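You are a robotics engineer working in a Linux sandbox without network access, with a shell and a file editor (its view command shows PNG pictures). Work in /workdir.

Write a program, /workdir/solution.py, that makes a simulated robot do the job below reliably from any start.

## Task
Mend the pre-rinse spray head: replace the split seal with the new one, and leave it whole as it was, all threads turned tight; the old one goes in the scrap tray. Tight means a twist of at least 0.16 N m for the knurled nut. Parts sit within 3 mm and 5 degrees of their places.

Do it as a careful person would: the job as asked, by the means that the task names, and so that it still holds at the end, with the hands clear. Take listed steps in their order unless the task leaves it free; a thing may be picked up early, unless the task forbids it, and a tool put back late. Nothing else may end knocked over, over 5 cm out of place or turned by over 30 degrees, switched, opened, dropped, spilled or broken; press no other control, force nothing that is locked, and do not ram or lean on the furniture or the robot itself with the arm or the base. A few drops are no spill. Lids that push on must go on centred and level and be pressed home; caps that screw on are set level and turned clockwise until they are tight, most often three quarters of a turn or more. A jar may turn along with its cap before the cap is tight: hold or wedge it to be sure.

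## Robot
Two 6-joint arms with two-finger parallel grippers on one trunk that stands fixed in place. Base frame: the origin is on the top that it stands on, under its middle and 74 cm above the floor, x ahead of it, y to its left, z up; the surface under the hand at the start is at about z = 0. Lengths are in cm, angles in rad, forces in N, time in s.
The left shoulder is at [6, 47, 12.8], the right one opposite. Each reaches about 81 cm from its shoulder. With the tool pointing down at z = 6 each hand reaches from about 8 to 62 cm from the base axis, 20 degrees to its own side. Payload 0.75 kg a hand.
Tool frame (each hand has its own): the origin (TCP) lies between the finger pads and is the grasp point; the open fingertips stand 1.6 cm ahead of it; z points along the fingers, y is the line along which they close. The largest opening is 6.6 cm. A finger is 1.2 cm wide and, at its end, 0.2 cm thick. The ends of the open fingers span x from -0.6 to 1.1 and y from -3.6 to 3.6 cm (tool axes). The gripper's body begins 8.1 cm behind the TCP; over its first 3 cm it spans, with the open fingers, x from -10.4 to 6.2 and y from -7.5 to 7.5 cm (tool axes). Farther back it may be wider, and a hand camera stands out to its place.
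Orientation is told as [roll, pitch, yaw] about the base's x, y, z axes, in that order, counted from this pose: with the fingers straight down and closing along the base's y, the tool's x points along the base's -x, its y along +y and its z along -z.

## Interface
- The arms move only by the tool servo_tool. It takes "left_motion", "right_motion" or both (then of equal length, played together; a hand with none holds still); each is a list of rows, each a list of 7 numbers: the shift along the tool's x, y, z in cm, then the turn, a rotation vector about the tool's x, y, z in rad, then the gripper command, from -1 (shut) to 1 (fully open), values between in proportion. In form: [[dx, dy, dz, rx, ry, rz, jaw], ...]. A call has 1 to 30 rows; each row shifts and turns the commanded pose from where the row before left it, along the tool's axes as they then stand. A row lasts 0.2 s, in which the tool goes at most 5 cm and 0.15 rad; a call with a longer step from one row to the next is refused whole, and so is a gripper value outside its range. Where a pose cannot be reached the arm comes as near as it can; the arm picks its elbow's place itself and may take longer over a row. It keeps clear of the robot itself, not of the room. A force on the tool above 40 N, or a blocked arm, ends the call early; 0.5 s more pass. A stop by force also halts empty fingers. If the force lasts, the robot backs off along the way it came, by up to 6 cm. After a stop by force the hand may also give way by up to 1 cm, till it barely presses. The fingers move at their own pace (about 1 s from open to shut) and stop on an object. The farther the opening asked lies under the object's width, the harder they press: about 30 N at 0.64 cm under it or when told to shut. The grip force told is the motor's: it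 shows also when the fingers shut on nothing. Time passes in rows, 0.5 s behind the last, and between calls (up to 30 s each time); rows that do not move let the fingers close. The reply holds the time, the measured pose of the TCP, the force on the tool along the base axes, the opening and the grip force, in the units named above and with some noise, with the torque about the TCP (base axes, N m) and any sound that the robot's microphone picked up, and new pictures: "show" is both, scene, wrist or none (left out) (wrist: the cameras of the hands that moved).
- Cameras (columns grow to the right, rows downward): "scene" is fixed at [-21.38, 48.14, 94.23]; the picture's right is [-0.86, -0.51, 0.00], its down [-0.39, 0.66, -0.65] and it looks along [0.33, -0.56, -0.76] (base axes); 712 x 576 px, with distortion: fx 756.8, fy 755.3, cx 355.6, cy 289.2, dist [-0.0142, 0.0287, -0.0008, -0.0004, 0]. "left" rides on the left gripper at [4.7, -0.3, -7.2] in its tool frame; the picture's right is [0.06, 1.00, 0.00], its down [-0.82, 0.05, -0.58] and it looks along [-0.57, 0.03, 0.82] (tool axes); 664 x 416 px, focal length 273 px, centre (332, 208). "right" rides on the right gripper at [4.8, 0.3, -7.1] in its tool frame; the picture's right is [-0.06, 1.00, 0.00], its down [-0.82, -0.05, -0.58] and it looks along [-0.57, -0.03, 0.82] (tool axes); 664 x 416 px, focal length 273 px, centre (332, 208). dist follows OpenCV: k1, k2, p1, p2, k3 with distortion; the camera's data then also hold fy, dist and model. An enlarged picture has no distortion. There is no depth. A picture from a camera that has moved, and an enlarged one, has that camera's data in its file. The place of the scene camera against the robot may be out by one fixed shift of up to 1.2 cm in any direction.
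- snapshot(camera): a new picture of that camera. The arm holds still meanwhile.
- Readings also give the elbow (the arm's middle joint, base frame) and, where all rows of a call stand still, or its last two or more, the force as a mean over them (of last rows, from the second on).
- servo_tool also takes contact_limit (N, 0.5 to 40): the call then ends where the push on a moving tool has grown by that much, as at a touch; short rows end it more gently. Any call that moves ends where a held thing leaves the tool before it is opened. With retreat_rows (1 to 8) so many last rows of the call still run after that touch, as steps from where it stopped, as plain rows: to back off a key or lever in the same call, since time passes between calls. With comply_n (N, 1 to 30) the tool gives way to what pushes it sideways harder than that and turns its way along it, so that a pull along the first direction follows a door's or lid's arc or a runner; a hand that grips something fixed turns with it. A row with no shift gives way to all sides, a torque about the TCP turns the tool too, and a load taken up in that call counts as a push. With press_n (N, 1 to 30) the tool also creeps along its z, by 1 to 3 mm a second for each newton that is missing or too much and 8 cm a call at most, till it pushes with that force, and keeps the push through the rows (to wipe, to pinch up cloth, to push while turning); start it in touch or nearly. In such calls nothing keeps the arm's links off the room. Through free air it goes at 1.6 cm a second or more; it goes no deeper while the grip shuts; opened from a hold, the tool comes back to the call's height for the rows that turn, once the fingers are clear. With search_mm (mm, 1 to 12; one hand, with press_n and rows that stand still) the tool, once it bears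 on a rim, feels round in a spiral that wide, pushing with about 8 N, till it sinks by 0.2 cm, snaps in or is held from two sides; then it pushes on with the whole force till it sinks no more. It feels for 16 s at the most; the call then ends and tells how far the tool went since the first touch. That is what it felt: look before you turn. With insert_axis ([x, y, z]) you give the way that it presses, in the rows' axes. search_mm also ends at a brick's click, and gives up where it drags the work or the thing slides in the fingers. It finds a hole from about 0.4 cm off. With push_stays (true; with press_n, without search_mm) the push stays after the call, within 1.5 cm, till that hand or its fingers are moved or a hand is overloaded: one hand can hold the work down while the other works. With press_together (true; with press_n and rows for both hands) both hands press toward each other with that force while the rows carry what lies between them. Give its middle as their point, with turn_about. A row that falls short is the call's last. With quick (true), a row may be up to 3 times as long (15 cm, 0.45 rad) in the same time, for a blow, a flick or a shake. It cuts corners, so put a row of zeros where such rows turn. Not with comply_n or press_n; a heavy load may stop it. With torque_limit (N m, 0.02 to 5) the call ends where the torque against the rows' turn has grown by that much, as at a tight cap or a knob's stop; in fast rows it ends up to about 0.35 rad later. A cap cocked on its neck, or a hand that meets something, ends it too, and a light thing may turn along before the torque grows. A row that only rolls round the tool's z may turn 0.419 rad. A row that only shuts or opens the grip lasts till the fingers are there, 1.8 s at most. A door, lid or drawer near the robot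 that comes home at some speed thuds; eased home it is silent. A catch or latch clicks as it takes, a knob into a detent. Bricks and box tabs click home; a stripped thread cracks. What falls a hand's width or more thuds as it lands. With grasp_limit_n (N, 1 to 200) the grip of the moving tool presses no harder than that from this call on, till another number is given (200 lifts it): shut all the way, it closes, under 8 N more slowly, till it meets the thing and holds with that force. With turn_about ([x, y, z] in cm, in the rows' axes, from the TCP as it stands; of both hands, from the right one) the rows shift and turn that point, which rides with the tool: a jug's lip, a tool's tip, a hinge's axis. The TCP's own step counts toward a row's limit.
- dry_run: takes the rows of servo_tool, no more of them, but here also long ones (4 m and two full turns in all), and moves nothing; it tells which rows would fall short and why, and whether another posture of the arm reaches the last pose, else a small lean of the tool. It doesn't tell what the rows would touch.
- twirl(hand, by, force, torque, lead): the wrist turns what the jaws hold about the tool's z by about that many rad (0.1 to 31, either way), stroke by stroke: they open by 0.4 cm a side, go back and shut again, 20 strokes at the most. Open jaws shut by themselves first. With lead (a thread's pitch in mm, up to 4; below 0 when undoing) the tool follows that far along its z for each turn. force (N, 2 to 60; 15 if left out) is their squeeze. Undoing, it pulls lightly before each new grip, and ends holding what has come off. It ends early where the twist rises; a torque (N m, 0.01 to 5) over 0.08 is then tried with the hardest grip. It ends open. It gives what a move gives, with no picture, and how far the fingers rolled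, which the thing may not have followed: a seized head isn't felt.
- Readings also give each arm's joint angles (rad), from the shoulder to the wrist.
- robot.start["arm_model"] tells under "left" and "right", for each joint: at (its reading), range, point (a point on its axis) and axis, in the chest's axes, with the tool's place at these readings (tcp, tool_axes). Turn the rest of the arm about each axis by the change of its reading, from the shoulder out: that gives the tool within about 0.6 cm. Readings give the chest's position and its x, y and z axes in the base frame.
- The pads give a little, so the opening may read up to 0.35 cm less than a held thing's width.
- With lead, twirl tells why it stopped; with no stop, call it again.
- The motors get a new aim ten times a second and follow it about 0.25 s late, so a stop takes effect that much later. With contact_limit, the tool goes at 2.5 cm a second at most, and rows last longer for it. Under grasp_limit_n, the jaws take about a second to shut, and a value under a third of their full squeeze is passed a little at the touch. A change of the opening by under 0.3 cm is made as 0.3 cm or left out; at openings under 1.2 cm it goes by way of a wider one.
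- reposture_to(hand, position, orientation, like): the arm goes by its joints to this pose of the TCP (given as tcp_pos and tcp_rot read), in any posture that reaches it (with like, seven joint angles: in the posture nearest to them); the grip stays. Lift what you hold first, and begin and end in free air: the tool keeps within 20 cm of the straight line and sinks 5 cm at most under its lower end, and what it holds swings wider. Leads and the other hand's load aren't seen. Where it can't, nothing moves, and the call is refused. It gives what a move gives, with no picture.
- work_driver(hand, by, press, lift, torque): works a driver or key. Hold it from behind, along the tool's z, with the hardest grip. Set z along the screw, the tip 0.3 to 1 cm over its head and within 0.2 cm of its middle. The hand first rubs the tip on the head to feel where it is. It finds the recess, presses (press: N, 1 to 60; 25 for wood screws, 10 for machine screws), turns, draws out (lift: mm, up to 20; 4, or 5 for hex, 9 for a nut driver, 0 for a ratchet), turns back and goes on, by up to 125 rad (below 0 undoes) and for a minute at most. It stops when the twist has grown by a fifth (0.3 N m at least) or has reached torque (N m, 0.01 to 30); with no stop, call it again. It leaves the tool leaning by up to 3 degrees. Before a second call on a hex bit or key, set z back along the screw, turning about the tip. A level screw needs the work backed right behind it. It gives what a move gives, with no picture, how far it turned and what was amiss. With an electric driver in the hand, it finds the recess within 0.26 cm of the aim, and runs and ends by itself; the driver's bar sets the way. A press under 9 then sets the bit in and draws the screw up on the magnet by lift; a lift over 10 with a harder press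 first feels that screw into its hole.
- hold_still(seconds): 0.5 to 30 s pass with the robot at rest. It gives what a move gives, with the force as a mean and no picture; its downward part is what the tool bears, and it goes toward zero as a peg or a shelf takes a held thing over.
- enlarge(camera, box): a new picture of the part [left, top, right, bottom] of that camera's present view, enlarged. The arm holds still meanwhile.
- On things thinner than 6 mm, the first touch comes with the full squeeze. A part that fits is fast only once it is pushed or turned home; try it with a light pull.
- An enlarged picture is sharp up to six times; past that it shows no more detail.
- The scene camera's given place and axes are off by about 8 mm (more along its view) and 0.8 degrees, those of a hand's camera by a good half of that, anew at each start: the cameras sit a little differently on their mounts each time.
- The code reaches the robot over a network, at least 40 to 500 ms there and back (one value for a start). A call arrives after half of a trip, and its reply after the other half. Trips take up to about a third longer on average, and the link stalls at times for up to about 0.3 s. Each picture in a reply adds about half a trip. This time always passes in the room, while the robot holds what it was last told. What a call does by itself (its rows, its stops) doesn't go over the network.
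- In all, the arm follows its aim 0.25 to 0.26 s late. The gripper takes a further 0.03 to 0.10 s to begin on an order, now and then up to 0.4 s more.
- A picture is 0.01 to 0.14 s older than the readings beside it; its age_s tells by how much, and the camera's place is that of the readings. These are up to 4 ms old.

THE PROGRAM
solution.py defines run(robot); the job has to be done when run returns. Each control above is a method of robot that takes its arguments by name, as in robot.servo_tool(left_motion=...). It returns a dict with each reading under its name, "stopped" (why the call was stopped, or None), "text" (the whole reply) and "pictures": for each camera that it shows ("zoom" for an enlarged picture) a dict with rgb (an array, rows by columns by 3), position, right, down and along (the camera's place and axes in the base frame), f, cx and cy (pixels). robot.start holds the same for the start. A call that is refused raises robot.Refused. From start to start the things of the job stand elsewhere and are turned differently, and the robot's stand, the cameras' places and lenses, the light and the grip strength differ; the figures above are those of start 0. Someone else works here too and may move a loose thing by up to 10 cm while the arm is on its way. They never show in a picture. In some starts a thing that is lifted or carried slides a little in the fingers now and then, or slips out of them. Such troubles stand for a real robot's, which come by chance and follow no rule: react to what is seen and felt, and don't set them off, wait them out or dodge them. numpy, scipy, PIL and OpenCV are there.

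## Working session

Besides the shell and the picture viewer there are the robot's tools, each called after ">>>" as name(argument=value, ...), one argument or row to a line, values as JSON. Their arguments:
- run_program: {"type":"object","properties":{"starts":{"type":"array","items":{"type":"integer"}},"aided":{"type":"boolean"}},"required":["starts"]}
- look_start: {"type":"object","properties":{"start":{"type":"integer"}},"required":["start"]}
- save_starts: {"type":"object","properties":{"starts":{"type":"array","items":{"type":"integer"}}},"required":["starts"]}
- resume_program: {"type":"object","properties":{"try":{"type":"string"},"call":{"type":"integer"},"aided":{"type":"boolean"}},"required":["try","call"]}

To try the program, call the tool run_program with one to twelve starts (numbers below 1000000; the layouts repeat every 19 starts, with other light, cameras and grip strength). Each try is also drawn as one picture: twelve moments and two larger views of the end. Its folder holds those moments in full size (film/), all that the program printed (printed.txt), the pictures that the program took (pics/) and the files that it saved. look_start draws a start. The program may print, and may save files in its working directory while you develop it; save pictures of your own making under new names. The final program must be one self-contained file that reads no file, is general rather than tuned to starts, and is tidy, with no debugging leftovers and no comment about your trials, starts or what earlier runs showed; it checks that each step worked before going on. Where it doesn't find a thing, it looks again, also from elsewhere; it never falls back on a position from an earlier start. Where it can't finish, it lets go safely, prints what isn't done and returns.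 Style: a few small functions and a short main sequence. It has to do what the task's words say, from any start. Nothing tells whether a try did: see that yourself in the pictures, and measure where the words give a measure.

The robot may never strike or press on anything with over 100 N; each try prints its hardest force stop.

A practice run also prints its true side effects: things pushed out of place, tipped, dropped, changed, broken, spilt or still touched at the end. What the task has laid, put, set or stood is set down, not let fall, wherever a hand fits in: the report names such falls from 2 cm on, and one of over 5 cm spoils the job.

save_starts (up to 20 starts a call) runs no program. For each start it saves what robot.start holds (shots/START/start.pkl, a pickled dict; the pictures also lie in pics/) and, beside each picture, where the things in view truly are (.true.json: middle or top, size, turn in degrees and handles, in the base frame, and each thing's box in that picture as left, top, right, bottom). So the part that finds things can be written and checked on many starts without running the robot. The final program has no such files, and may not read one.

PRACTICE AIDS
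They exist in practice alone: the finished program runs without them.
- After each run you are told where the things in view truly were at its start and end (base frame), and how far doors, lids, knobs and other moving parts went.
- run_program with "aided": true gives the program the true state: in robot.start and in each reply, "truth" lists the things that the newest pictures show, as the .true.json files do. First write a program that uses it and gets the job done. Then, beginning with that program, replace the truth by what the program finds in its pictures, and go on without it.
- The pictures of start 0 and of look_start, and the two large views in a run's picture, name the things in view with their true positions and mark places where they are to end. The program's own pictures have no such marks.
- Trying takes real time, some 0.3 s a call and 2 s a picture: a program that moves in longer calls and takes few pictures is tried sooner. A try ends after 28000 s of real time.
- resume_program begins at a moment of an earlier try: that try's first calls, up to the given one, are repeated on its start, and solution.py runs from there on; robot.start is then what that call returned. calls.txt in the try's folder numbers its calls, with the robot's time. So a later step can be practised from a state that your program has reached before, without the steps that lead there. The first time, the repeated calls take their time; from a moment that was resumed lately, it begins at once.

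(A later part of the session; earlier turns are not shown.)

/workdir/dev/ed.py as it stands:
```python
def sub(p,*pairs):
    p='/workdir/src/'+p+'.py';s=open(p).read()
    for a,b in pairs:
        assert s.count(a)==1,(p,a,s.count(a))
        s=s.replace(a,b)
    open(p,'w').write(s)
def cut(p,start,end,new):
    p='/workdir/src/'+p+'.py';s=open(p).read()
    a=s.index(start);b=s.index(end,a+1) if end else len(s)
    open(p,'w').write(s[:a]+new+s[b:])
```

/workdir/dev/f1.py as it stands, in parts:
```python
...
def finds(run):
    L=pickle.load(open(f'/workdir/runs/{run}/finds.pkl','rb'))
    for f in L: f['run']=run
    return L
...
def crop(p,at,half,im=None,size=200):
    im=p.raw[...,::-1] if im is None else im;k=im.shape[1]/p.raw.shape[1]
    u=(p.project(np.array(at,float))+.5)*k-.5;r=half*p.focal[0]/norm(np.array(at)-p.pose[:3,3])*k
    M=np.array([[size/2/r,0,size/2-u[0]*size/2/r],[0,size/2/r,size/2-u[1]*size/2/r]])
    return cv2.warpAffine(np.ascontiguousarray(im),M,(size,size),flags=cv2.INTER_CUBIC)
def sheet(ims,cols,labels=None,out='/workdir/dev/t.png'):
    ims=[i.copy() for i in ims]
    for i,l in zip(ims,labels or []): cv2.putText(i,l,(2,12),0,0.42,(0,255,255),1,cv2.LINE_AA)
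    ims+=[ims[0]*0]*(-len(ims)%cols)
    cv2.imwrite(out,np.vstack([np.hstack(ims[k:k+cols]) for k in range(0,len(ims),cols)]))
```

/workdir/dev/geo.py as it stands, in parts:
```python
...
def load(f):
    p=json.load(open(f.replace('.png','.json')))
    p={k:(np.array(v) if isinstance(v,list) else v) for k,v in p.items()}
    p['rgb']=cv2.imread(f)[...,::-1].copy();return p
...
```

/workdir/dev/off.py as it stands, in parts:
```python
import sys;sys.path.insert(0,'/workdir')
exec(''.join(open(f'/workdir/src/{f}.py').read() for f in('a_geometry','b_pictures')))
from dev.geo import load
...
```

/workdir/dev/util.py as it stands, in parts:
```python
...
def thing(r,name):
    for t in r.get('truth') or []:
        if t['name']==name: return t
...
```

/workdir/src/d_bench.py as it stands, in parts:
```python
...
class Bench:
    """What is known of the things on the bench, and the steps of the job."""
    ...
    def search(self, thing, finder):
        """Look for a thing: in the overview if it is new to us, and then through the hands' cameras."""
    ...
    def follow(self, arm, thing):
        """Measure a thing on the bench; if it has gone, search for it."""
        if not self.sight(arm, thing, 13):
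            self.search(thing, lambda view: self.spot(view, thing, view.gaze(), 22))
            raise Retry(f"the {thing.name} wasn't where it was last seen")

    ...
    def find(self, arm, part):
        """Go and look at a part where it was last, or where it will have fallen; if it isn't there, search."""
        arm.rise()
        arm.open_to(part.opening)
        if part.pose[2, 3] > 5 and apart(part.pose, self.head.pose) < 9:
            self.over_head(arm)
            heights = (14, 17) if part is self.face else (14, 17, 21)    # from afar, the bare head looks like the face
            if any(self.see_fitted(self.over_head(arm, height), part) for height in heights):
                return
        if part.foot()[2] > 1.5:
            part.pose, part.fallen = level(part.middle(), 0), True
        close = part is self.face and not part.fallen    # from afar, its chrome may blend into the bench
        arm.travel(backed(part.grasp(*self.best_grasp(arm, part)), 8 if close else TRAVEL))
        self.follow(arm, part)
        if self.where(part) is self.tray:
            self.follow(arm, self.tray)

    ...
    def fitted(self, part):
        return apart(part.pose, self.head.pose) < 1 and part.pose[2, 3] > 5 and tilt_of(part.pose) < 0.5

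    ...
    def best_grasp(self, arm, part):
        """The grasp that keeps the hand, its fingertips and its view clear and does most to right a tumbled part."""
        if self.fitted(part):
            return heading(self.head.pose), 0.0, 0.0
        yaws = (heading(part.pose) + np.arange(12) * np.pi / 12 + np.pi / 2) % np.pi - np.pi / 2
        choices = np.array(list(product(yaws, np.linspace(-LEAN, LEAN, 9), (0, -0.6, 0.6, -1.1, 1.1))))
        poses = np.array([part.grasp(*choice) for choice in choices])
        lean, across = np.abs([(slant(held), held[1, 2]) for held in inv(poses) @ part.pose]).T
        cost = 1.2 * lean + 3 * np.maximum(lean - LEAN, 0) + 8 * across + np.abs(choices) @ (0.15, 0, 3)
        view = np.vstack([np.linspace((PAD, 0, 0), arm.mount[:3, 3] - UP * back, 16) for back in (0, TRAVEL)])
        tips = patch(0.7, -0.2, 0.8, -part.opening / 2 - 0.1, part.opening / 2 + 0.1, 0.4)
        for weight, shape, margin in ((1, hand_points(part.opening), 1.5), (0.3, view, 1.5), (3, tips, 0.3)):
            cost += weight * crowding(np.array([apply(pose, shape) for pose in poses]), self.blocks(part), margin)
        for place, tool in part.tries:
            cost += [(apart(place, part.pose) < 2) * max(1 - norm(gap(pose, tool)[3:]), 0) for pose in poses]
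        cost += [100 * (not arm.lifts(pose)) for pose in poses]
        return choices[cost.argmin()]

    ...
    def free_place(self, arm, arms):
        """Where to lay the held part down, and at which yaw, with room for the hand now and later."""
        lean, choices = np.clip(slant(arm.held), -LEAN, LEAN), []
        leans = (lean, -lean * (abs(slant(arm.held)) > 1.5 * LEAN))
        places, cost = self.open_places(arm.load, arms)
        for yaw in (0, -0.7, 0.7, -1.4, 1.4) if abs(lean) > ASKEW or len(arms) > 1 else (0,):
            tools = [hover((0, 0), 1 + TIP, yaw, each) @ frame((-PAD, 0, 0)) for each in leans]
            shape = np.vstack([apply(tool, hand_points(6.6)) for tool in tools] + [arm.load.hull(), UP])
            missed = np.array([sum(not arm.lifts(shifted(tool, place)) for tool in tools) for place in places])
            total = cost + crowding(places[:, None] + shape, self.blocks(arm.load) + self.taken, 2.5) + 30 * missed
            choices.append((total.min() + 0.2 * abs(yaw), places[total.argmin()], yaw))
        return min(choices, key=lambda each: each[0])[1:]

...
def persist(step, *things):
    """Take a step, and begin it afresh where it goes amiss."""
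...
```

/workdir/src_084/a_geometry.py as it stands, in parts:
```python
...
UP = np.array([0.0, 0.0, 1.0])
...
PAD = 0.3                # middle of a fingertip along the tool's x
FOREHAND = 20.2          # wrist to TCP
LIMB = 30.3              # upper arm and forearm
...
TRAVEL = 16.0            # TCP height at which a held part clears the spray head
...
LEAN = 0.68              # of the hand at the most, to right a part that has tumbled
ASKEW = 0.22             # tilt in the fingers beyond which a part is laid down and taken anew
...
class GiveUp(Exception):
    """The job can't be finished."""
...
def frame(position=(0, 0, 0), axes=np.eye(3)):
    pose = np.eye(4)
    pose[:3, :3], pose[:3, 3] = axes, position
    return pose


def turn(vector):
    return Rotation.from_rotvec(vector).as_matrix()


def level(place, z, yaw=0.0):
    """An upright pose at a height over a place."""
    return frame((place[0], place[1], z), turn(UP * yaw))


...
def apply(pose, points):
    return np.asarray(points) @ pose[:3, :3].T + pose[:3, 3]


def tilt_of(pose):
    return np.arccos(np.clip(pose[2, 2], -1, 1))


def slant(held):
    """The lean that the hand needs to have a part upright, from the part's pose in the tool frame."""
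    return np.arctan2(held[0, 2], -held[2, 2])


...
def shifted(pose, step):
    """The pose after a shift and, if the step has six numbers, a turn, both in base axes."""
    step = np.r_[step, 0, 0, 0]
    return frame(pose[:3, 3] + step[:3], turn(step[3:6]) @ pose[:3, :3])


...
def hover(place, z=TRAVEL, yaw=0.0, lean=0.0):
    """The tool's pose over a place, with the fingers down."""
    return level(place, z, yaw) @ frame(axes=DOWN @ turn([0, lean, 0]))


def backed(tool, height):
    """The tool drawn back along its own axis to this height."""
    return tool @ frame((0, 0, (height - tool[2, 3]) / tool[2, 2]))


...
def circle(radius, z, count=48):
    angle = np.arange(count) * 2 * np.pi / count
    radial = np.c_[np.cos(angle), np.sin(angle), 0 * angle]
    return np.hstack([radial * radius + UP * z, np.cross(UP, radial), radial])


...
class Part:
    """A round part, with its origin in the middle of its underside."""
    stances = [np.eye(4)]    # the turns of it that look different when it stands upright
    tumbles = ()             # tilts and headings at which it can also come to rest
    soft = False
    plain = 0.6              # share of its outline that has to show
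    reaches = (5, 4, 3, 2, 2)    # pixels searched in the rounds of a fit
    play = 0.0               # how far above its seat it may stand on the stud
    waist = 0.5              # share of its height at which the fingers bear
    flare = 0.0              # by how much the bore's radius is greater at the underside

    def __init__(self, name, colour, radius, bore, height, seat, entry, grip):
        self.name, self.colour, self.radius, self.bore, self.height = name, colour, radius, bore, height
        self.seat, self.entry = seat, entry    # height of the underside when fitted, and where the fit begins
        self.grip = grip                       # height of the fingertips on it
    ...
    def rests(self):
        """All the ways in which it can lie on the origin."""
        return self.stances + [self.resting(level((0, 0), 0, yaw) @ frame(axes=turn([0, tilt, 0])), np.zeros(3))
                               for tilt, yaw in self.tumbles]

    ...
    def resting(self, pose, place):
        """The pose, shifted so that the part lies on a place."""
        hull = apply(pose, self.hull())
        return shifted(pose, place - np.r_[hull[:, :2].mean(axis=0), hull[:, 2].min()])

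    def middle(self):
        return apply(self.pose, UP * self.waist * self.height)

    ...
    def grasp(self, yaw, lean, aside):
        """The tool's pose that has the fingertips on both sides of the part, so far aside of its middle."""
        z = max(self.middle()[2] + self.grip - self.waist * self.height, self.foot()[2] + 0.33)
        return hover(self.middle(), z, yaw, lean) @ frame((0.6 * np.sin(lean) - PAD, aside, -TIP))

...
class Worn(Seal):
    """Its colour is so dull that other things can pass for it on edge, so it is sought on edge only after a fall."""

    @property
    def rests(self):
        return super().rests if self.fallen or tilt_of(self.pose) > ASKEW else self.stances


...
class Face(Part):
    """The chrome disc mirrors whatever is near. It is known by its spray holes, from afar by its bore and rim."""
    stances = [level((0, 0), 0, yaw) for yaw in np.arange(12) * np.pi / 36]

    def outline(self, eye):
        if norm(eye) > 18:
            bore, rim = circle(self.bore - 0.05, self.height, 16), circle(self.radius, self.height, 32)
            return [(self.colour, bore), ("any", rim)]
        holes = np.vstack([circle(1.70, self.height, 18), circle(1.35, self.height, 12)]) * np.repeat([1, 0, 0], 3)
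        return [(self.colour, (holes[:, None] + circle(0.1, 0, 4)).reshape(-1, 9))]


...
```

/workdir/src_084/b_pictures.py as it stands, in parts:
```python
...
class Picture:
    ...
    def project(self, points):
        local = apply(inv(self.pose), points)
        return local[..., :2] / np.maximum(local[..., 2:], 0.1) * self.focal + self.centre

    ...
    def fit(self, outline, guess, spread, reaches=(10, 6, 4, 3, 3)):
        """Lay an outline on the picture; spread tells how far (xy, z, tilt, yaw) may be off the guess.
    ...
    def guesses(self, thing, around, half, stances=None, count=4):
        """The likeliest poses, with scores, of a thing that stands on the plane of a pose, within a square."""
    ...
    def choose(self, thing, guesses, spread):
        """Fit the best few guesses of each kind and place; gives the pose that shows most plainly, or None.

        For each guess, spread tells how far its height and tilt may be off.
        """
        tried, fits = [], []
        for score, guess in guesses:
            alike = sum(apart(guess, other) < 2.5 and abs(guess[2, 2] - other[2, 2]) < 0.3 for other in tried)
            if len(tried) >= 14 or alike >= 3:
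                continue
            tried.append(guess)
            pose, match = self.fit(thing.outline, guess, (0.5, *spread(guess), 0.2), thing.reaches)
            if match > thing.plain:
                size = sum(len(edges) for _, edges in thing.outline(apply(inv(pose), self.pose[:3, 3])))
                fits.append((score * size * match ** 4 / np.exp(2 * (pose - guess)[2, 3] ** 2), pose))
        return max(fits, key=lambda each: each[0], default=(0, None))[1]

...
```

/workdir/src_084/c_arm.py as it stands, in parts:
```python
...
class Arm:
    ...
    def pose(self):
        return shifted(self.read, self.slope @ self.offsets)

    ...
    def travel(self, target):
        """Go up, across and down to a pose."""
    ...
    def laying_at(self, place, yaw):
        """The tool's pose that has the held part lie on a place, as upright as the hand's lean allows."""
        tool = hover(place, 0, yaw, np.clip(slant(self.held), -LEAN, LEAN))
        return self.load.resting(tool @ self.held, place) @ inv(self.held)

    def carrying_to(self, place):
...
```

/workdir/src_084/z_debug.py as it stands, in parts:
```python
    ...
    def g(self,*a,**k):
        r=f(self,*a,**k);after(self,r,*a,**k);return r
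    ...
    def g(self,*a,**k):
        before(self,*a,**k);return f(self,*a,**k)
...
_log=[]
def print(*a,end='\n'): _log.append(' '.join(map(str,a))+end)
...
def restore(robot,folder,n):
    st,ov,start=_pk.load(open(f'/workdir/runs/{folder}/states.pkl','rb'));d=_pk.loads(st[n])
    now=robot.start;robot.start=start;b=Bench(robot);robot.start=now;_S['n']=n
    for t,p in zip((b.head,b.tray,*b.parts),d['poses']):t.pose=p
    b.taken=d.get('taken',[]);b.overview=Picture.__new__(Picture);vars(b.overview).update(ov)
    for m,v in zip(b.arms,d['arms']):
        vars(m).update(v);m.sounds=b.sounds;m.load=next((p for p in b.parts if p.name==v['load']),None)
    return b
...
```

View /workdir/dev/t.png

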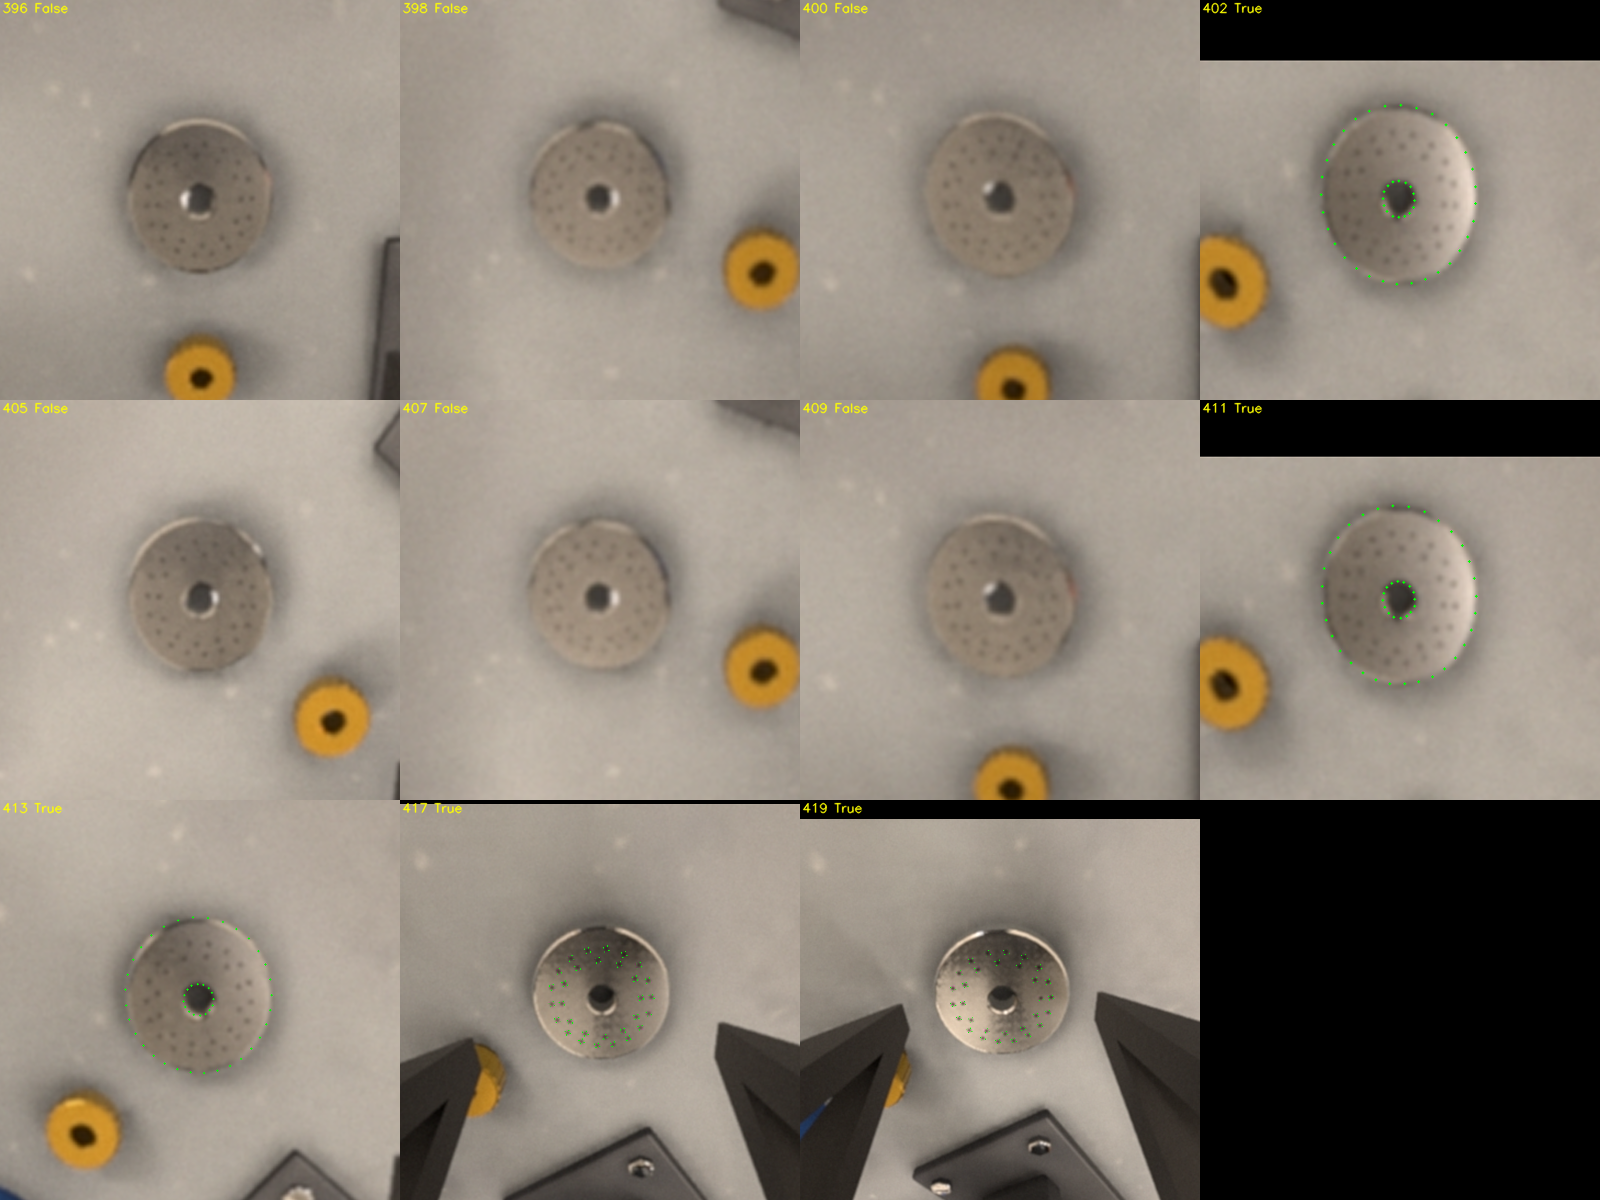

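```bash
cd /workdir && for f in $(grep -l "face slipped" runs/*/log.txt); do echo $f $(grep -c "face slipped" $f) $(tail -3 $f | grep -o "Stopped.\{0,60\}\|mended") $(grep -c INJECT $f); done | awk '{print}' | cut -c1-130
```

```text
runs/039_start17/log.txt 1 mended 3
runs/040_start38/log.txt 1 Stopped, since the same step went amiss again and again. Not done: 3
runs/041_start32/log.txt 1 mended 3
runs/041_start33/log.txt 1 mended 3
runs/041_start36/log.txt 1 mended 2
runs/041_start40/log.txt 1 mended 3
runs/042_start43/log.txt 1 mended 0
runs/043_start51/log.txt 1 mended 0
runs/048_start91/log.txt 1 mended 0
runs/051_start82/log.txt 1 mended 0
runs/053_start112/log.txt 1 Stopped, since the same step went amiss again and again. Not done: 0
runs/068_start1002/log.txt 2 Stopped, since the same step went amiss again and again. Not done: 2
runs/068_start1004/log.txt 2 mended 3
runs/068_start1005/log.txt 3 mended 3
runs/068_start1009/log.txt 2 mended 3
runs/068_start1010/log.txt 1 Stopped, since the same step went amiss again and again. Not done: 3
runs/071_start1019/log.txt 1 mended 3
runs/071_start1023/log.txt 1 Stopped, since the same step went amiss again and again. Not done: 1
runs/079_start169/log.txt 1 mended 0
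runs/079_start170/log.txt 1 mended 0
runs/080_start183/log.txt 1 mended 0
runs/082_start190/log.txt 1 Stopped, since the same step went amiss again and again. Not done: 0
runs/085_start196/log.txt 1 mended 0
runs/085_start206/log.txt 1 mended 0
runs/086_start214/log.txt 1 mended 0
runs/086_start215/log.txt 1 mended 0
runs/086_start217/log.txt 2 mended 0
```

```bash
cd /workdir && for r in 053_start112 082_start190 068_start1002 068_start1010 071_start1023; do echo == $r; grep -B3 -A14 "face slipped" runs/$r/log.txt | grep -v "reg \|fitted" | cut -c1-150 | tail -9; tail -2 runs/$r/log.txt | cut -c1-200; done
```

```text
== 053_start112
   sight spray face True 1.0 [22.98 33.36 -0.12] tilt 0.2 31.0 z 5.9 
   sight spray face True 1.0 [22.97 33.34 -0.14] tilt 0.2 31.0 z 3.0 
   creep False [ 0.01 -0.01 -0.04] F [-7.6, 5.1, -0.6]
   shut 4.57 31.3
  fit_on left spray face [444 587s]
   held spray face 1.0 [ 0.19 -0.01  1.96] [2.86 1.63] w 4.57 bel [10.64  7.41 14.53] 
   held spray face 0.99 [ 0.19 -0.01  1.95] [2.88 1.69] w 4.57 bel [10.46  7.6  11.27] 
   creep True [ 0.01 -0.06  0.11] F [-1.2, 0.8, -2.6]
  find left spray face [471 614s]
Again, since the split seal wasn't where it was last seen.
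Stopped, since the same step went amiss again and again. Not done: check the work.
== 082_start190
  find right spray face [402 515s]
   grasp [1.05 0.   0.  ]
   sight spray face True 0.83 [ 24.38 -30.72   0.09] tilt 0.2 -0.0 z 16.3  true [24.1, -29.4, 0.5] tilt 180
  pick right spray face [405 521s]
   grasp [-1.05  0.    0.  ]
   sight spray face False 0.17 [ 24.38 -30.72   0.09] tilt 0.2 -0.0 z 6.4  true [24.1, -29.4, 0.5] tilt 180
Again, since the spray face is no longer under the hand.
  find right spray face [409 530s]
   grasp [1.05 0.   0.  ]
Again, since the spray face wasn't where it was last seen.
Stopped, since the same step went amiss again and again. Not done: fit the spray face, fit the bumper ring, fit and tighten the nut, check the work.
== 068_start1002
  fit_on left spray face [466 644s]
   INJECT spray face [466 644s] [ 9.25 10.18 15.77]
   SOUND [467 647s] ['thud']
Again, since the spray face slipped out of the fingers.
  find left spray face [468 648s]
  pick left spray face [481 665s]
   creep False [-0.04  0.09 -0.1 ] F [-5.6, 14.9, -2.7]
Again, since the fingers shut to 0.8 cm, not on the spray face.
  find left spray face [500 687s]
Again, since the fingers shut to 0.8 cm, not on the spray face.
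Stopped, since the same step went amiss again and again. Not done: fit the spray face, fit the bumper ring, fit and tighten the nut, check the work.
== 068_start1010
   held spray face 1.0 [0.23 0.01 2.05] [ 0.42 -1.63] w 4.58 bel [16.66 -1.92 14.66]  true [17.3, -3.0, 14.7] tilt 2
   INJECT spray face [439 584s] [16.91 -1.91 16.21]
   SOUND [440 587s] ['thud']
Again, since the spray face slipped out of the fingers.
  find right spray face [441 588s]
  pick right spray face [453 602s]
   creep False [ 0.02  0.03 -0.03] F [-2.7, -12.0, -2.3]
Again, since the fingers shut to 0.7 cm, not on the spray face.
  find right spray face [475 625s]
Again, since the fingers shut to 0.7 cm, not on the spray face.
Stopped, since the same step went amiss again and again. Not done: fit the spray face, fit the bumper ring, fit and tighten the nut, check the work.
== 071_start1023
  find left spray face [253 349s]
   grasp [1.05 0.17 0.  ]
   sight spray face False 0.35 [24.96  9.56  0.  ] tilt 0.0 -0.0 z 16.0  true [65.5, -162.4, -71.6] tilt 90
Again, since the spray face wasn't where it was last seen.
  find right spray face [282 394s]
   grasp [ 0.97 -0.17  0.  ]
   sight spray face True 0.62 [22.4   6.38 -0.62] tilt 9.4 5.0 z 16.0  true [65.5, -162.4, -71.6] tilt 90
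  find left spray face [290 410s]
   grasp [-1.48  0.    0.  ]
Again, since the spray face wasn't where it was last seen.
Stopped, since the same step went amiss again and again. Not done: take off the spray face, scrap the split seal, fit the new seal, fit the spray face, fit the bumper ring, fit and tighten the nut, ch
```

```bash
cd /workdir && grep -B2 -A8 "face slipped" runs/082_start190/log.txt | cut -c1-200; cat > dev/f20.py <<'E'
from dev.f1 import *
ims=[];labs=[]
L=[f for f in finds('082_start190') if f['name']=='spray face' and f['args'][2] and f['n']>400]
for f in L:
    try:p=pic(f)
    except KeyError: continue
    q=f['result']
    u=p.project(np.array((24.38,-30.72,1)))
    if not(0<u[0]<664 and 0<u[1]<416 and p.free[int(u[1]),int(u[0])]): continue
    ims.append(crop(p,(24.38,-30.72,1),4.5,None,260));labs.append(f"{f['n']} {q is not None} z{p.pose[2,3]:.0f}")
    if len(ims)>=12: break
sheet(ims,6,labs)
E
python3 -m dev.f20
```

```text
     [393 500s] right 3 rows [-0.18  0.31 -3.42 -0.02 -0.02 -0.  ] jaw -1.00 -> [25.51, -17.86, 3.93] F [0.2, -0.8, -8.3] w 4.56 
     [394 502s] right 6 rows [  0.05   0.24 -11.97   0.     0.     0.  ] jaw -1.00 -> [25.71, -17.66, 15.77] F [2.2, 2.6, 1.9] w 0.0 stopped in row 6 (right hand): the held thing left the tool; the co
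Again, since the spray face slipped out of the fingers.
  find right spray face [396 505s]
   sight spray face True 0.85 [ 24.8  -30.68  -0.1 ] tilt 0.2 45.0 z 15.8  true [24.1, -29.4, 0.5] tilt 180
  pick right spray face [398 509s]
   sight spray face False 0.21 [ 24.8  -30.68  -0.1 ] tilt 0.2 45.0 z 5.9  true [24.1, -29.4, 0.5] tilt 180
Again, since the spray face is no longer under the hand.
  find right spray face [402 515s]
   grasp [1.05 0.   0.  ]
   sight spray face True 0.83 [ 24.38 -30.72   0.09] tilt 0.2 -0.0 z 16.3  true [24.1, -29.4, 0.5] tilt 180
```

View /workdir/dev/t.png

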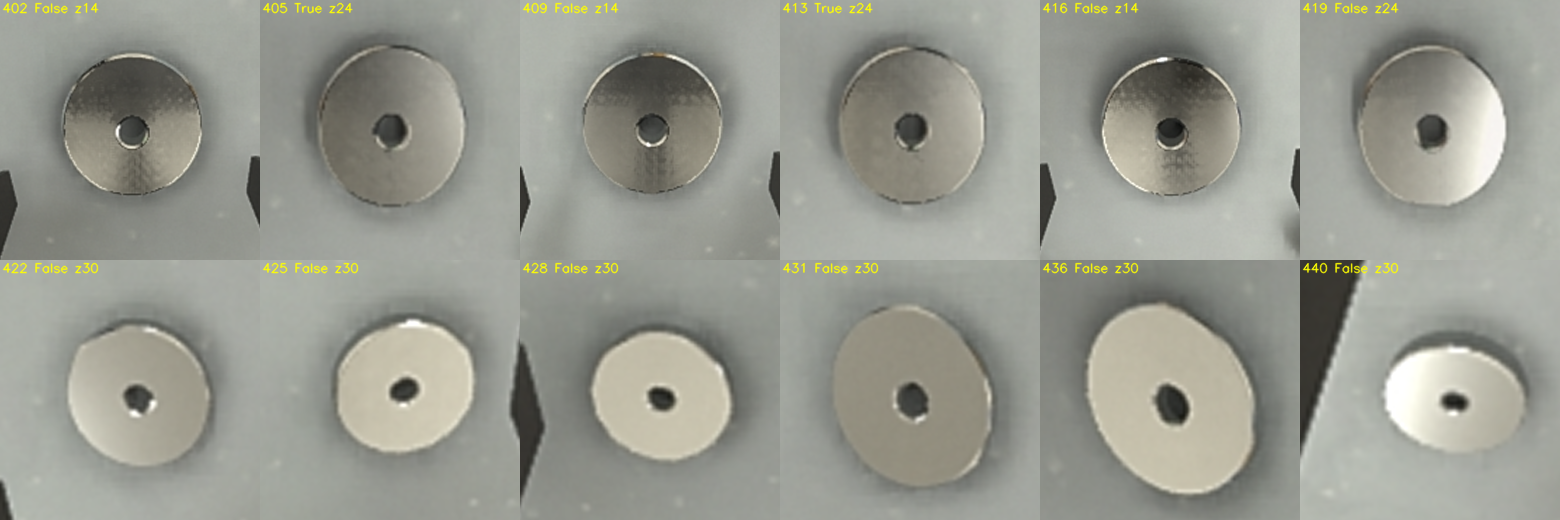

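```bash
cd /workdir && cp -r src src_086 && python3 - <<'E'
import sys;sys.path.insert(0,'/workdir/dev')
from ed import *
sub('a_geometry',("""    tumbles = ()             # tilts and headings at which it can also come to rest
""","""    tumbles = ()             # tilts and headings at which it can also come to rest
    elusive = False          # other things can pass for it when tumbled, so it is sought so only after a fall
    leans = (-LEAN, LEAN)    # of the hand that lays it down
"""),
("""        \"\"\"All the ways in which it can lie on the origin.\"\"\"
""","""        \"\"\"The ways in which it may be lying on the origin.\"\"\"
        if self.elusive and (self.pose[2, 3] > 5 or not self.fallen and tilt_of(self.pose) < ASKEW):
            return self.stances
"""),
("""    \"\"\"Its colour is so dull that other things can pass for it on edge, so it is sought on edge only after a fall.\"\"\"

    @property
    def rests(self):
        return super().rests if self.fallen or tilt_of(self.pose) > ASKEW else self.stances
""","""    elusive = True
"""),
("""    \"\"\"The chrome disc mirrors whatever is near. It is known by its spray holes, from afar by its bore and rim.\"\"\"
""","""    \"\"\"The chrome disc mirrors what is near. It is known by its spray holes, from afar or below by bore and rim.\"\"\"
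    elusive, tumbles = True, [(np.pi, 0)]
    leans = (-1.22, LEAN)    # far enough to have it topple from its rim when it was upside down
"""),
("""        if norm(eye) > 18:
            bore, rim = circle(self.bore - 0.05, self.height, 16), circle(self.radius, self.height, 32)
            return [(self.colour, bore), ("any", rim)]
""","""        if norm(eye) > 18 or eye[2] < 0:
            z = self.height * (eye[2] > 0)
            return [(self.colour, circle(self.bore - 0.05, z, 16)), ("any", circle(self.radius, z, 32))]
"""))
E
cat > dev/f21.py <<'E'
from dev.f1 import *
from multiprocessing import Pool
from collections import Counter
face.fallen=True;face.pose=np.eye(4)
Z=float(os.environ.get('Z',0.05))
def one(run):
    out=[];cv2.setNumThreads(1)
    for f in finds(run):
        around,half,rests=f['args']
        if f['name']=='spray face' and rests and around[2,3]<5 and f['raw'] is not None and f['pose'][2,3]<17:
            try:p=pic(f)
            except KeyError: continue
            sp=lambda g:(0.3,0.015) if g[2,2]>0.9 else (Z,0.03)
            G=p.guesses(face,around,half,face.rests);q=p.choose(face,G,sp)
            u=p.choose(face,[g for g in G if g[1][2,2]<0],sp)
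            m=0 if u is None else p.fit(face.outline,u,(0.5,*sp(u),0.2),(2,))[1]
            tl=lambda q:None if q is None else int(round(np.degrees(tilt_of(q))/180)*180)
            d=None if u is None or f['result'] is None else round(float(norm((apply(u,UP*.5)-apply(f['result'],UP*.5))[:2])),2)
            out.append((run,f['n'],tl(f['result']),tl(q),round(float(m),2),d))
    return out
if __name__=='__main__':
    runs=[os.path.basename(r) for pat in sys.argv[1:] for r in sorted(glob.glob(f'/workdir/runs/{pat}*')) if os.path.exists(r+'/finds.pkl')]
    with Pool(2) as P: R=sum(P.map(one,runs),[])
    for k,v in sorted(Counter((str(r[2]),str(r[3])) for r in R).items()): print('old/new',k,v)
    print('match of plain outline',np.percentile([r[4] for r in R if r[2]==0],[0,5,10,25,50,100]),'d',np.percentile([r[5] for r in R if r[5] is not None],[50,95,100]))
    print([r for r in R if r[2]!=r[3]][:30])
E
python3 -m dev.f21 082_start190 085 086; Z=0.3 python3 -m dev.f21 082_start190 085 086
```

```text
old/new ('0', '0') 94
old/new ('0', '180') 2
old/new ('None', '180') 2
old/new ('None', 'None') 4
match of plain outline [0.   0.   0.64 0.73 0.79 0.98] d [0.05 0.09 0.14]
[('082_start190', 402, None, 180, 0.71, None), ('082_start190', 416, None, 180, 0.85, None), ('086_start211', 379, 0, 180, 0.9, 0.14), ('086_start216', 416, 0, 180, 0.98, 0.04)]
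old/new ('0', '0') 94
old/new ('0', '180') 2
old/new ('None', '180') 2
old/new ('None', 'None') 4
match of plain outline [0.   0.   0.   0.65 0.75 0.98] d [0.04 0.1  0.13]
[('082_start190', 402, None, 180, 0.62, None), ('082_start190', 416, None, 180, 0.88, None), ('086_start211', 379, 0, 180, 0.92, 0.05), ('086_start216', 416, 0, 180, 0.98, 0.04)]
```

```bash
cd /workdir && python3 - <<'E'
import sys;sys.path.insert(0,'/workdir/dev')
from ed import *
sub('d_bench',("""        close = part is self.face and not part.fallen    # from afar, its chrome may blend into the bench
        arm.travel(backed(part.grasp(*self.best_grasp(arm, part)), 8 if close else TRAVEL))
        self.follow(arm, part)
""","""        for height in [TRAVEL] * part.fallen + [7.5] if part is self.face else [TRAVEL]:    # near, its holes show
            arm.travel(backed(part.grasp(*self.best_grasp(arm, part)), height))
            self.follow(arm, part)
"""),
("""        lean, across = np.abs([(slant(held), held[1, 2]) for held in inv(poses) @ part.pose]).T
        cost = 1.2 * lean + 3 * np.maximum(lean - LEAN, 0) + 8 * across + np.abs(choices) @ (0.15, 0, 3)
""","""        lean, across = np.array([(slant(held), held[1, 2]) for held in inv(poses) @ part.pose]).T
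        cost = np.abs(np.c_[lean, lean - np.clip(lean, *part.leans), across, choices]) @ (1.2, 3, 8, 0.15, 0, 3)
"""),
("""        lean, choices = np.clip(slant(arm.held), -LEAN, LEAN), []
        leans = (lean, -lean * (abs(slant(arm.held)) > 1.5 * LEAN))
""","""        lean, choices = np.clip(slant(arm.held), *arm.load.leans), []
        leans = (lean, -lean * (abs(slant(arm.held)) > 1.5 * LEAN and lean >= -LEAN))
"""))
sub('c_arm',("""        tool = hover(place, 0, yaw, np.clip(slant(self.held), -LEAN, LEAN))
        return self.load.resting(tool @ self.held, place) @ inv(self.held)
""","""        tool = hover(place, 0, yaw, np.clip(slant(self.held), *self.load.leans))
        tool = self.load.resting(tool @ self.held, place) @ inv(self.held)
        return shifted(tool, UP * max(1.3 - apply(tool, CAMERA)[2], 0))
"""),
("""The tool's pose that has the held part lie on a place, as upright as the hand's lean allows.""",
"""The tool's pose that has the held part on a place, as upright and as low as the hand allows."""))
sub('a_geometry',("""FOREHAND = 20.2 ""","""CAMERA = (6.2, 0, -6.7)  # outermost point of a hand's camera
FOREHAND = 20.2 """))
E
awk 'length>120' src/[a-d]*.py; sed -n '/def find(self, arm, part)/,/# ----/p' src/d_bench.py
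cat > /tmp/t.py <<'E'

def trial(robot):
    b=restore(robot,'082_start190',396);p=b.face
    try: persist(b.bring,p,b.head)
    except GiveUp as e: print(e)
    finally: _log[:]=[l[:175]+'\n'*(len(l)>175) for l in _log if not re.search('  find|reg |fitted.*False',l)][:44]
E
dev/mk /tmp/t.py
```

```text
    def find(self, arm, part):
        """Go and look at a part where it was last, or where it will have fallen; if it isn't there, search."""
        arm.rise()
        arm.open_to(part.opening)
        if part.pose[2, 3] > 5 and apart(part.pose, self.head.pose) < 9:
            self.over_head(arm)
            heights = (14, 17) if part is self.face else (14, 17, 21)    # from afar, the bare head looks like the face
            if any(self.see_fitted(self.over_head(arm, height), part) for height in heights):
                return
        if part.foot()[2] > 1.5:
            part.pose, part.fallen = level(part.middle(), 0), True
        for height in [TRAVEL] * part.fallen + [7.5] if part is self.face else [TRAVEL]:    # near, its holes show
            arm.travel(backed(part.grasp(*self.best_grasp(arm, part)), height))
            self.follow(arm, part)
        if self.where(part) is self.tray:
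            self.follow(arm, self.tray)

    # ------------------------------------------------------------ planning
1350 solution.py
```

>>> resume_program(
  try="082_start190",
  call=396,
  aided=true,
)

```text
start 190: the program ran to its end; ended at 739 s after 178 calls; force stops 0; side effects: none; picture: runs/087_start190/film.png
truly, at the start (base frame, cm): new seal middle [6.5, -14.9, 0.5], turned -117.0 degrees; spray face middle [17.5, -8.0, 8.4], turned -90.0 degrees; bumper ring middle [17.5, -8.0, 7.7], turned -90.0 degrees; knurled nut middle [17.5, -8.0, 9.9], turned -90.0 degrees; spray scrap top [15.1, 6.8, 0.4], turned -110.0 degrees; leaflet middle [53.6, -8.1, 13.3], turned -86.0 degrees; tap spares box middle [56.5, -54.0, 5.0], turned -95.0 degrees
truly, at the end (base frame, cm): spray face middle [17.5, -8.1, 8.4], turned -120.0 degrees; bumper ring middle [13.5, -21.9, 1.7], turned -95.0 degrees; knurled nut middle [20.8, -21.6, 1.1], turned 143.0 degrees; split seal middle [14.9, 6.8, 0.9], turned -103.0 degrees; spray scrap top [15.1, 6.8, 0.4], turned -110.0 degrees; scrap tray middle [15.1, 6.8, 1.3], turned -110.0 degrees; leaflet middle [53.6, -8.1, 13.3], turned -86.0 degrees
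.5] tilt 180
   creep False [ 0.06 -0.03 -0.  ] F [-7.9, -7.0, 1.8]
   shut 4.54 32.7
  lay_down right spray face [425 542s]
   place [  6.8 -16.5   0. ] 0
   held spray face 0.94 [0.29 0.   1.17] [-36.72   0.  ] w 4.54 bel [  6.8  -16.12  14.77]  true [5.8, -15.7, 14.9] tilt 138
   creep False [-0.07  0.04 -0.16] F [-3.7, 2.3, 3.6]
   sight spray face True 0.98 [  3.26 -15.14  -0.03] tilt 179.8 0.0 z 16.1  true [2.2, -14.7, 0.5] tilt 0
   grasp [-1.05  0.68  0.  ]
   sight spray face True 1.0 [  3.08 -15.01  -0.07] tilt 178.9 0.0 z 7.7  true [2.2, -14.7, 0.5] tilt 0
  pick right spray face [447 577s]
   grasp [-1.05  0.68  0.  ]
   sight spray face True 1.0 [  3.09 -14.9   -0.09] tilt 179.4 0.0 z 6.1  true [2.2, -14.7, 0.5] tilt 0
   sight spray face True 1.0 [  3.01 -14.87  -0.11] tilt 179.2 0.0 z 2.9  true [2.2, -14.7, 0.5] tilt 0
   creep False [0.01 0.05 0.02] F [-0.4, -10.7, 4.2]
   shut 4.61 32.9
  lay_down right spray face [466 600s]
   place [  6.8 -16.5   0. ] 0
   held spray face 1.0 [0.2  0.   1.04] [-34.2   0. ] w 4.59 bel [  6.75 -16.38  14.62]  true [5.7, -15.9, 14.6] tilt 37
   creep False [ 0.07  0.04 -0.12] F [4.9, -7.8, 3.8]
   sight spray face True 0.92 [  4.58 -16.45  -0.03] tilt 179.7 0.0 z 16.1  true [3.6, -16.0, 0.5] tilt 180
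   grasp [0.   0.51 0.  ]
   sight spray face True 1.0 [  4.48 -16.36  -0.12] tilt 178.4 0.0 z 7.3  true [3.6, -16.0, 0.5] tilt 180
  pick right spray face [489 635s]
   grasp [1.05 0.68 0.  ]
   sight spray face True 0.94 [  4.43 -16.28  -0.09] tilt 179.2 0.0 z 6.2  true [3.6, -16.0, 0.5] tilt 180
   sight spray face True 0.85 [  4.48 -16.3   -0.06] tilt 179.8 0.0 z 3.1  true [3.6, -16.0, 0.5] tilt 180
   creep False [ 0.04 -0.08 -0.05] F [-1.7, -12.8, 2.9]
   shut 4.58 32.7
  lay_down right spray face [508 659s]
   place [  6.8 -16.5   0. ] 0
   held spray face 0.85 [0.41 0.   1.16] [-37.5   0. ] w 4.58 bel [  6.8  -16.43  14.46]  true [5.9, -15.9, 14.5] tilt 139
   creep False [-0.03  0.03 -0.1 ] F [5.9, -8.2, 3.5]
   sight spray face True 1.0 [  3.02 -16.25  -0.42] tilt 0.1 45.0 z 16.2  true [2.0, -15.8, 0.5] tilt 0
   sight spray face True 1.0 [  3.   -16.09  -0.  ] tilt 0.2 -2.0 z 7.5  true [2.0, -15.8, 0.5] tilt 0
  pick right spray face [530 693s]
   sight spray face True 1.0 [  2.99 -16.12  -0.02] tilt 0.2 -2.0 z 6.1  true [2.0, -15.8, 0.5] tilt 0
   sight spray face True 0.99 [  2.98 -16.1   -0.03] tilt 0.3 -2.0 z 3.2  true [2.0, -15.8, 0.5] tilt 0
   creep False [0.07 0.1  0.01] F [2.3, -10.4, 0.6]
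```

```bash
cd /workdir && python3 - <<'E'
import sys;sys.path.insert(0,'/workdir/dev')
from ed import *
sub('a_geometry',("""    leans = (-LEAN, LEAN) ""","""    odds = 1.0               # for it to be upside down, where it also looks upright
    leans = (-LEAN, LEAN) """),
("""    elusive, tumbles = True, [(np.pi, 0)]
""","""    elusive, odds, tumbles = True, 0.01, [(np.pi, 0)]
"""))
sub('b_pictures',("""                fits.append((score * size * match ** 4 / np.exp(2 * (pose - guess)[2, 3] ** 2), pose))
""","""                odds = thing.odds if pose[2, 2] < -0.9 else 1
                fits.append((odds * score * size * match ** 4 / np.exp(2 * (pose - guess)[2, 3] ** 2), pose))
"""))
E
python3 -m dev.f21 082_start190 087 085 086; dev/mk /tmp/t.py
```

```text
old/new ('0', '0') 99
old/new ('180', '0') 4
old/new ('180', '180') 5
old/new ('None', '180') 2
old/new ('None', 'None') 4
match of plain outline [0.   0.   0.64 0.73 0.79 0.98] d [0.04 0.09 0.14]
[('082_start190', 402, None, 180, 0.71, None), ('082_start190', 416, None, 180, 0.85, None), ('087_start190', 447, 180, 0, 0.98, 0.0), ('087_start190', 452, 180, 0, 1.0, 0.0), ('087_start190', 455, 180, 0, 0.98, 0.0), ('087_start190', 489, 180, 0, 1.0, 0.0)]
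1352 solution.py
```

>>> resume_program(
  try="082_start190",
  call=396,
  aided=true,
)

```text
start 190: the program ran to its end; ended at 611 s after 84 calls; force stops 0; side effects: none; picture: runs/088_start190/film.png
truly, at the start (base frame, cm): new seal middle [6.5, -14.9, 0.5], turned -117.0 degrees; spray face middle [17.5, -8.0, 8.4], turned -90.0 degrees; bumper ring middle [17.5, -8.0, 7.7], turned -90.0 degrees; knurled nut middle [17.5, -8.0, 9.9], turned -90.0 degrees; spray scrap top [15.1, 6.8, 0.4], turned -110.0 degrees; leaflet middle [53.6, -8.1, 13.3], turned -86.0 degrees; tap spares box middle [56.5, -54.0, 5.0], turned -95.0 degrees
truly, at the end (base frame, cm): spray face middle [17.5, -8.0, 8.4], turned 120.0 degrees; bumper ring middle [13.5, -21.9, 1.7], turned -95.0 degrees; knurled nut middle [20.8, -21.6, 1.1], turned 143.0 degrees; split seal middle [14.9, 6.8, 0.9], turned -103.0 degrees; spray scrap top [15.1, 6.8, 0.4], turned -110.0 degrees; scrap tray middle [15.1, 6.8, 1.3], turned -110.0 degrees; leaflet middle [53.6, -8.1, 13.3], turned -86.0 degrees
   sight spray face True 0.88 [ 24.83 -30.7   -0.1 ] tilt 0.2 40.0 z 15.8  true [24.1, -29.4, 0.5] tilt 180
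   sight spray face True 0.65 [ 24.45 -30.68  -0.04] tilt 179.2 0.0 z 7.6  true [24.1, -29.4, 0.5] tilt 180
  pick right spray face [401 513s]
   grasp [0.79 0.68 0.  ]
   sight spray face True 0.94 [ 24.39 -30.52  -0.06] tilt 178.4 0.0 z 6.1  true [24.1, -29.4, 0.5] tilt 180
   sight spray face True 0.9 [ 24.46 -30.58  -0.11] tilt 178.2 0.0 z 3.3  true [24.1, -29.4, 0.5] tilt 180
   creep False [ 0.02  0.04 -0.04] F [-7.7, -8.5, 2.2]
   shut 4.54 33.2
  lay_down right spray face [417 535s]
   place [  6.8 -16.5   0. ] 0
   held spray face 0.9 [0.3  0.   1.14] [-36.94   0.  ] w 4.54 bel [  6.8  -16.48  14.65]  true [5.8, -16.0, 14.7] tilt 138
   creep False [-0.09  0.04 -0.18] F [4.5, -8.6, 3.7]
   sight spray face True 1.0 [  3.01 -15.48  -0.33] tilt 0.1 0.0 z 16.1  true [2.0, -15.0, 0.5] tilt 0
   sight spray face True 1.0 [  3.01 -15.34  -0.03] tilt 0.2 0.0 z 7.3  true [2.0, -15.0, 0.5] tilt 0
  pick right spray face [440 569s]
   sight spray face True 1.0 [  3.03 -15.34  -0.02] tilt 0.2 0.0 z 6.1  true [2.0, -15.0, 0.5] tilt 0
   sight spray face True 1.0 [  3.01 -15.35  -0.04] tilt 0.3 0.0 z 3.2  true [2.0, -15.0, 0.5] tilt 0
   creep False [ 0.02 -0.25 -0.07] F [1.6, -10.7, 0.7]
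   shut 4.59 33.3
  fit_on right spray face [450 582s]
   held spray face 0.99 [0.3  0.01 1.94] [ 0.02 -2.11] w 4.59 bel [18.91 -8.9  14.61]  true [17.7, -7.9, 14.6] tilt 3
   held spray face 0.99 [0.3  0.01 1.94] [-0.   -2.17] w 4.59 bel [18.82 -8.97 11.5 ]  true [17.6, -8.0, 11.5] tilt 1
   creep True [-0.    0.04  0.11] F [-2.6, -7.6, -1.0]
   fitted spray face True 1.0 [-0.03 -0.02  0.02  0.44 -0.06 -0.23]
```

```bash
cd /workdir && cat > dev/flip.py <<'E'

# ---- practice only: have the face turned upside down once, to exercise the recovery
_F={'state':0}
def _flip(p):
    if p.pose[2,2]>0: p.pose=p.pose@frame(UP*p.height,turn([0,np.pi,0]))
_pick=Bench.pick;_sight=Bench.sight
def _pick2(b,a,p):
    if p is b.face and not b.fitted(p) and _F['state']==0:
        _F['state']=1;_flip(p);print('   INJECT flip')
    try: _pick(b,a,p)
    finally:
        if _F['state']==1: _F['state']=2
def _sight2(b,a,t,h):
    if _F['state']==1: t.pose=level(t.middle(),0)
    r=_sight(b,a,t,h)
    if _F['state']==1: _flip(t)
    return r
Bench.pick=_pick2;Bench.sight=_sight2
def _stop(b): raise GiveUp('the trial is over')
Bench.press_ring=_stop
E
dev/mk dev/flip.py
```

```text
1366 solution.py
```

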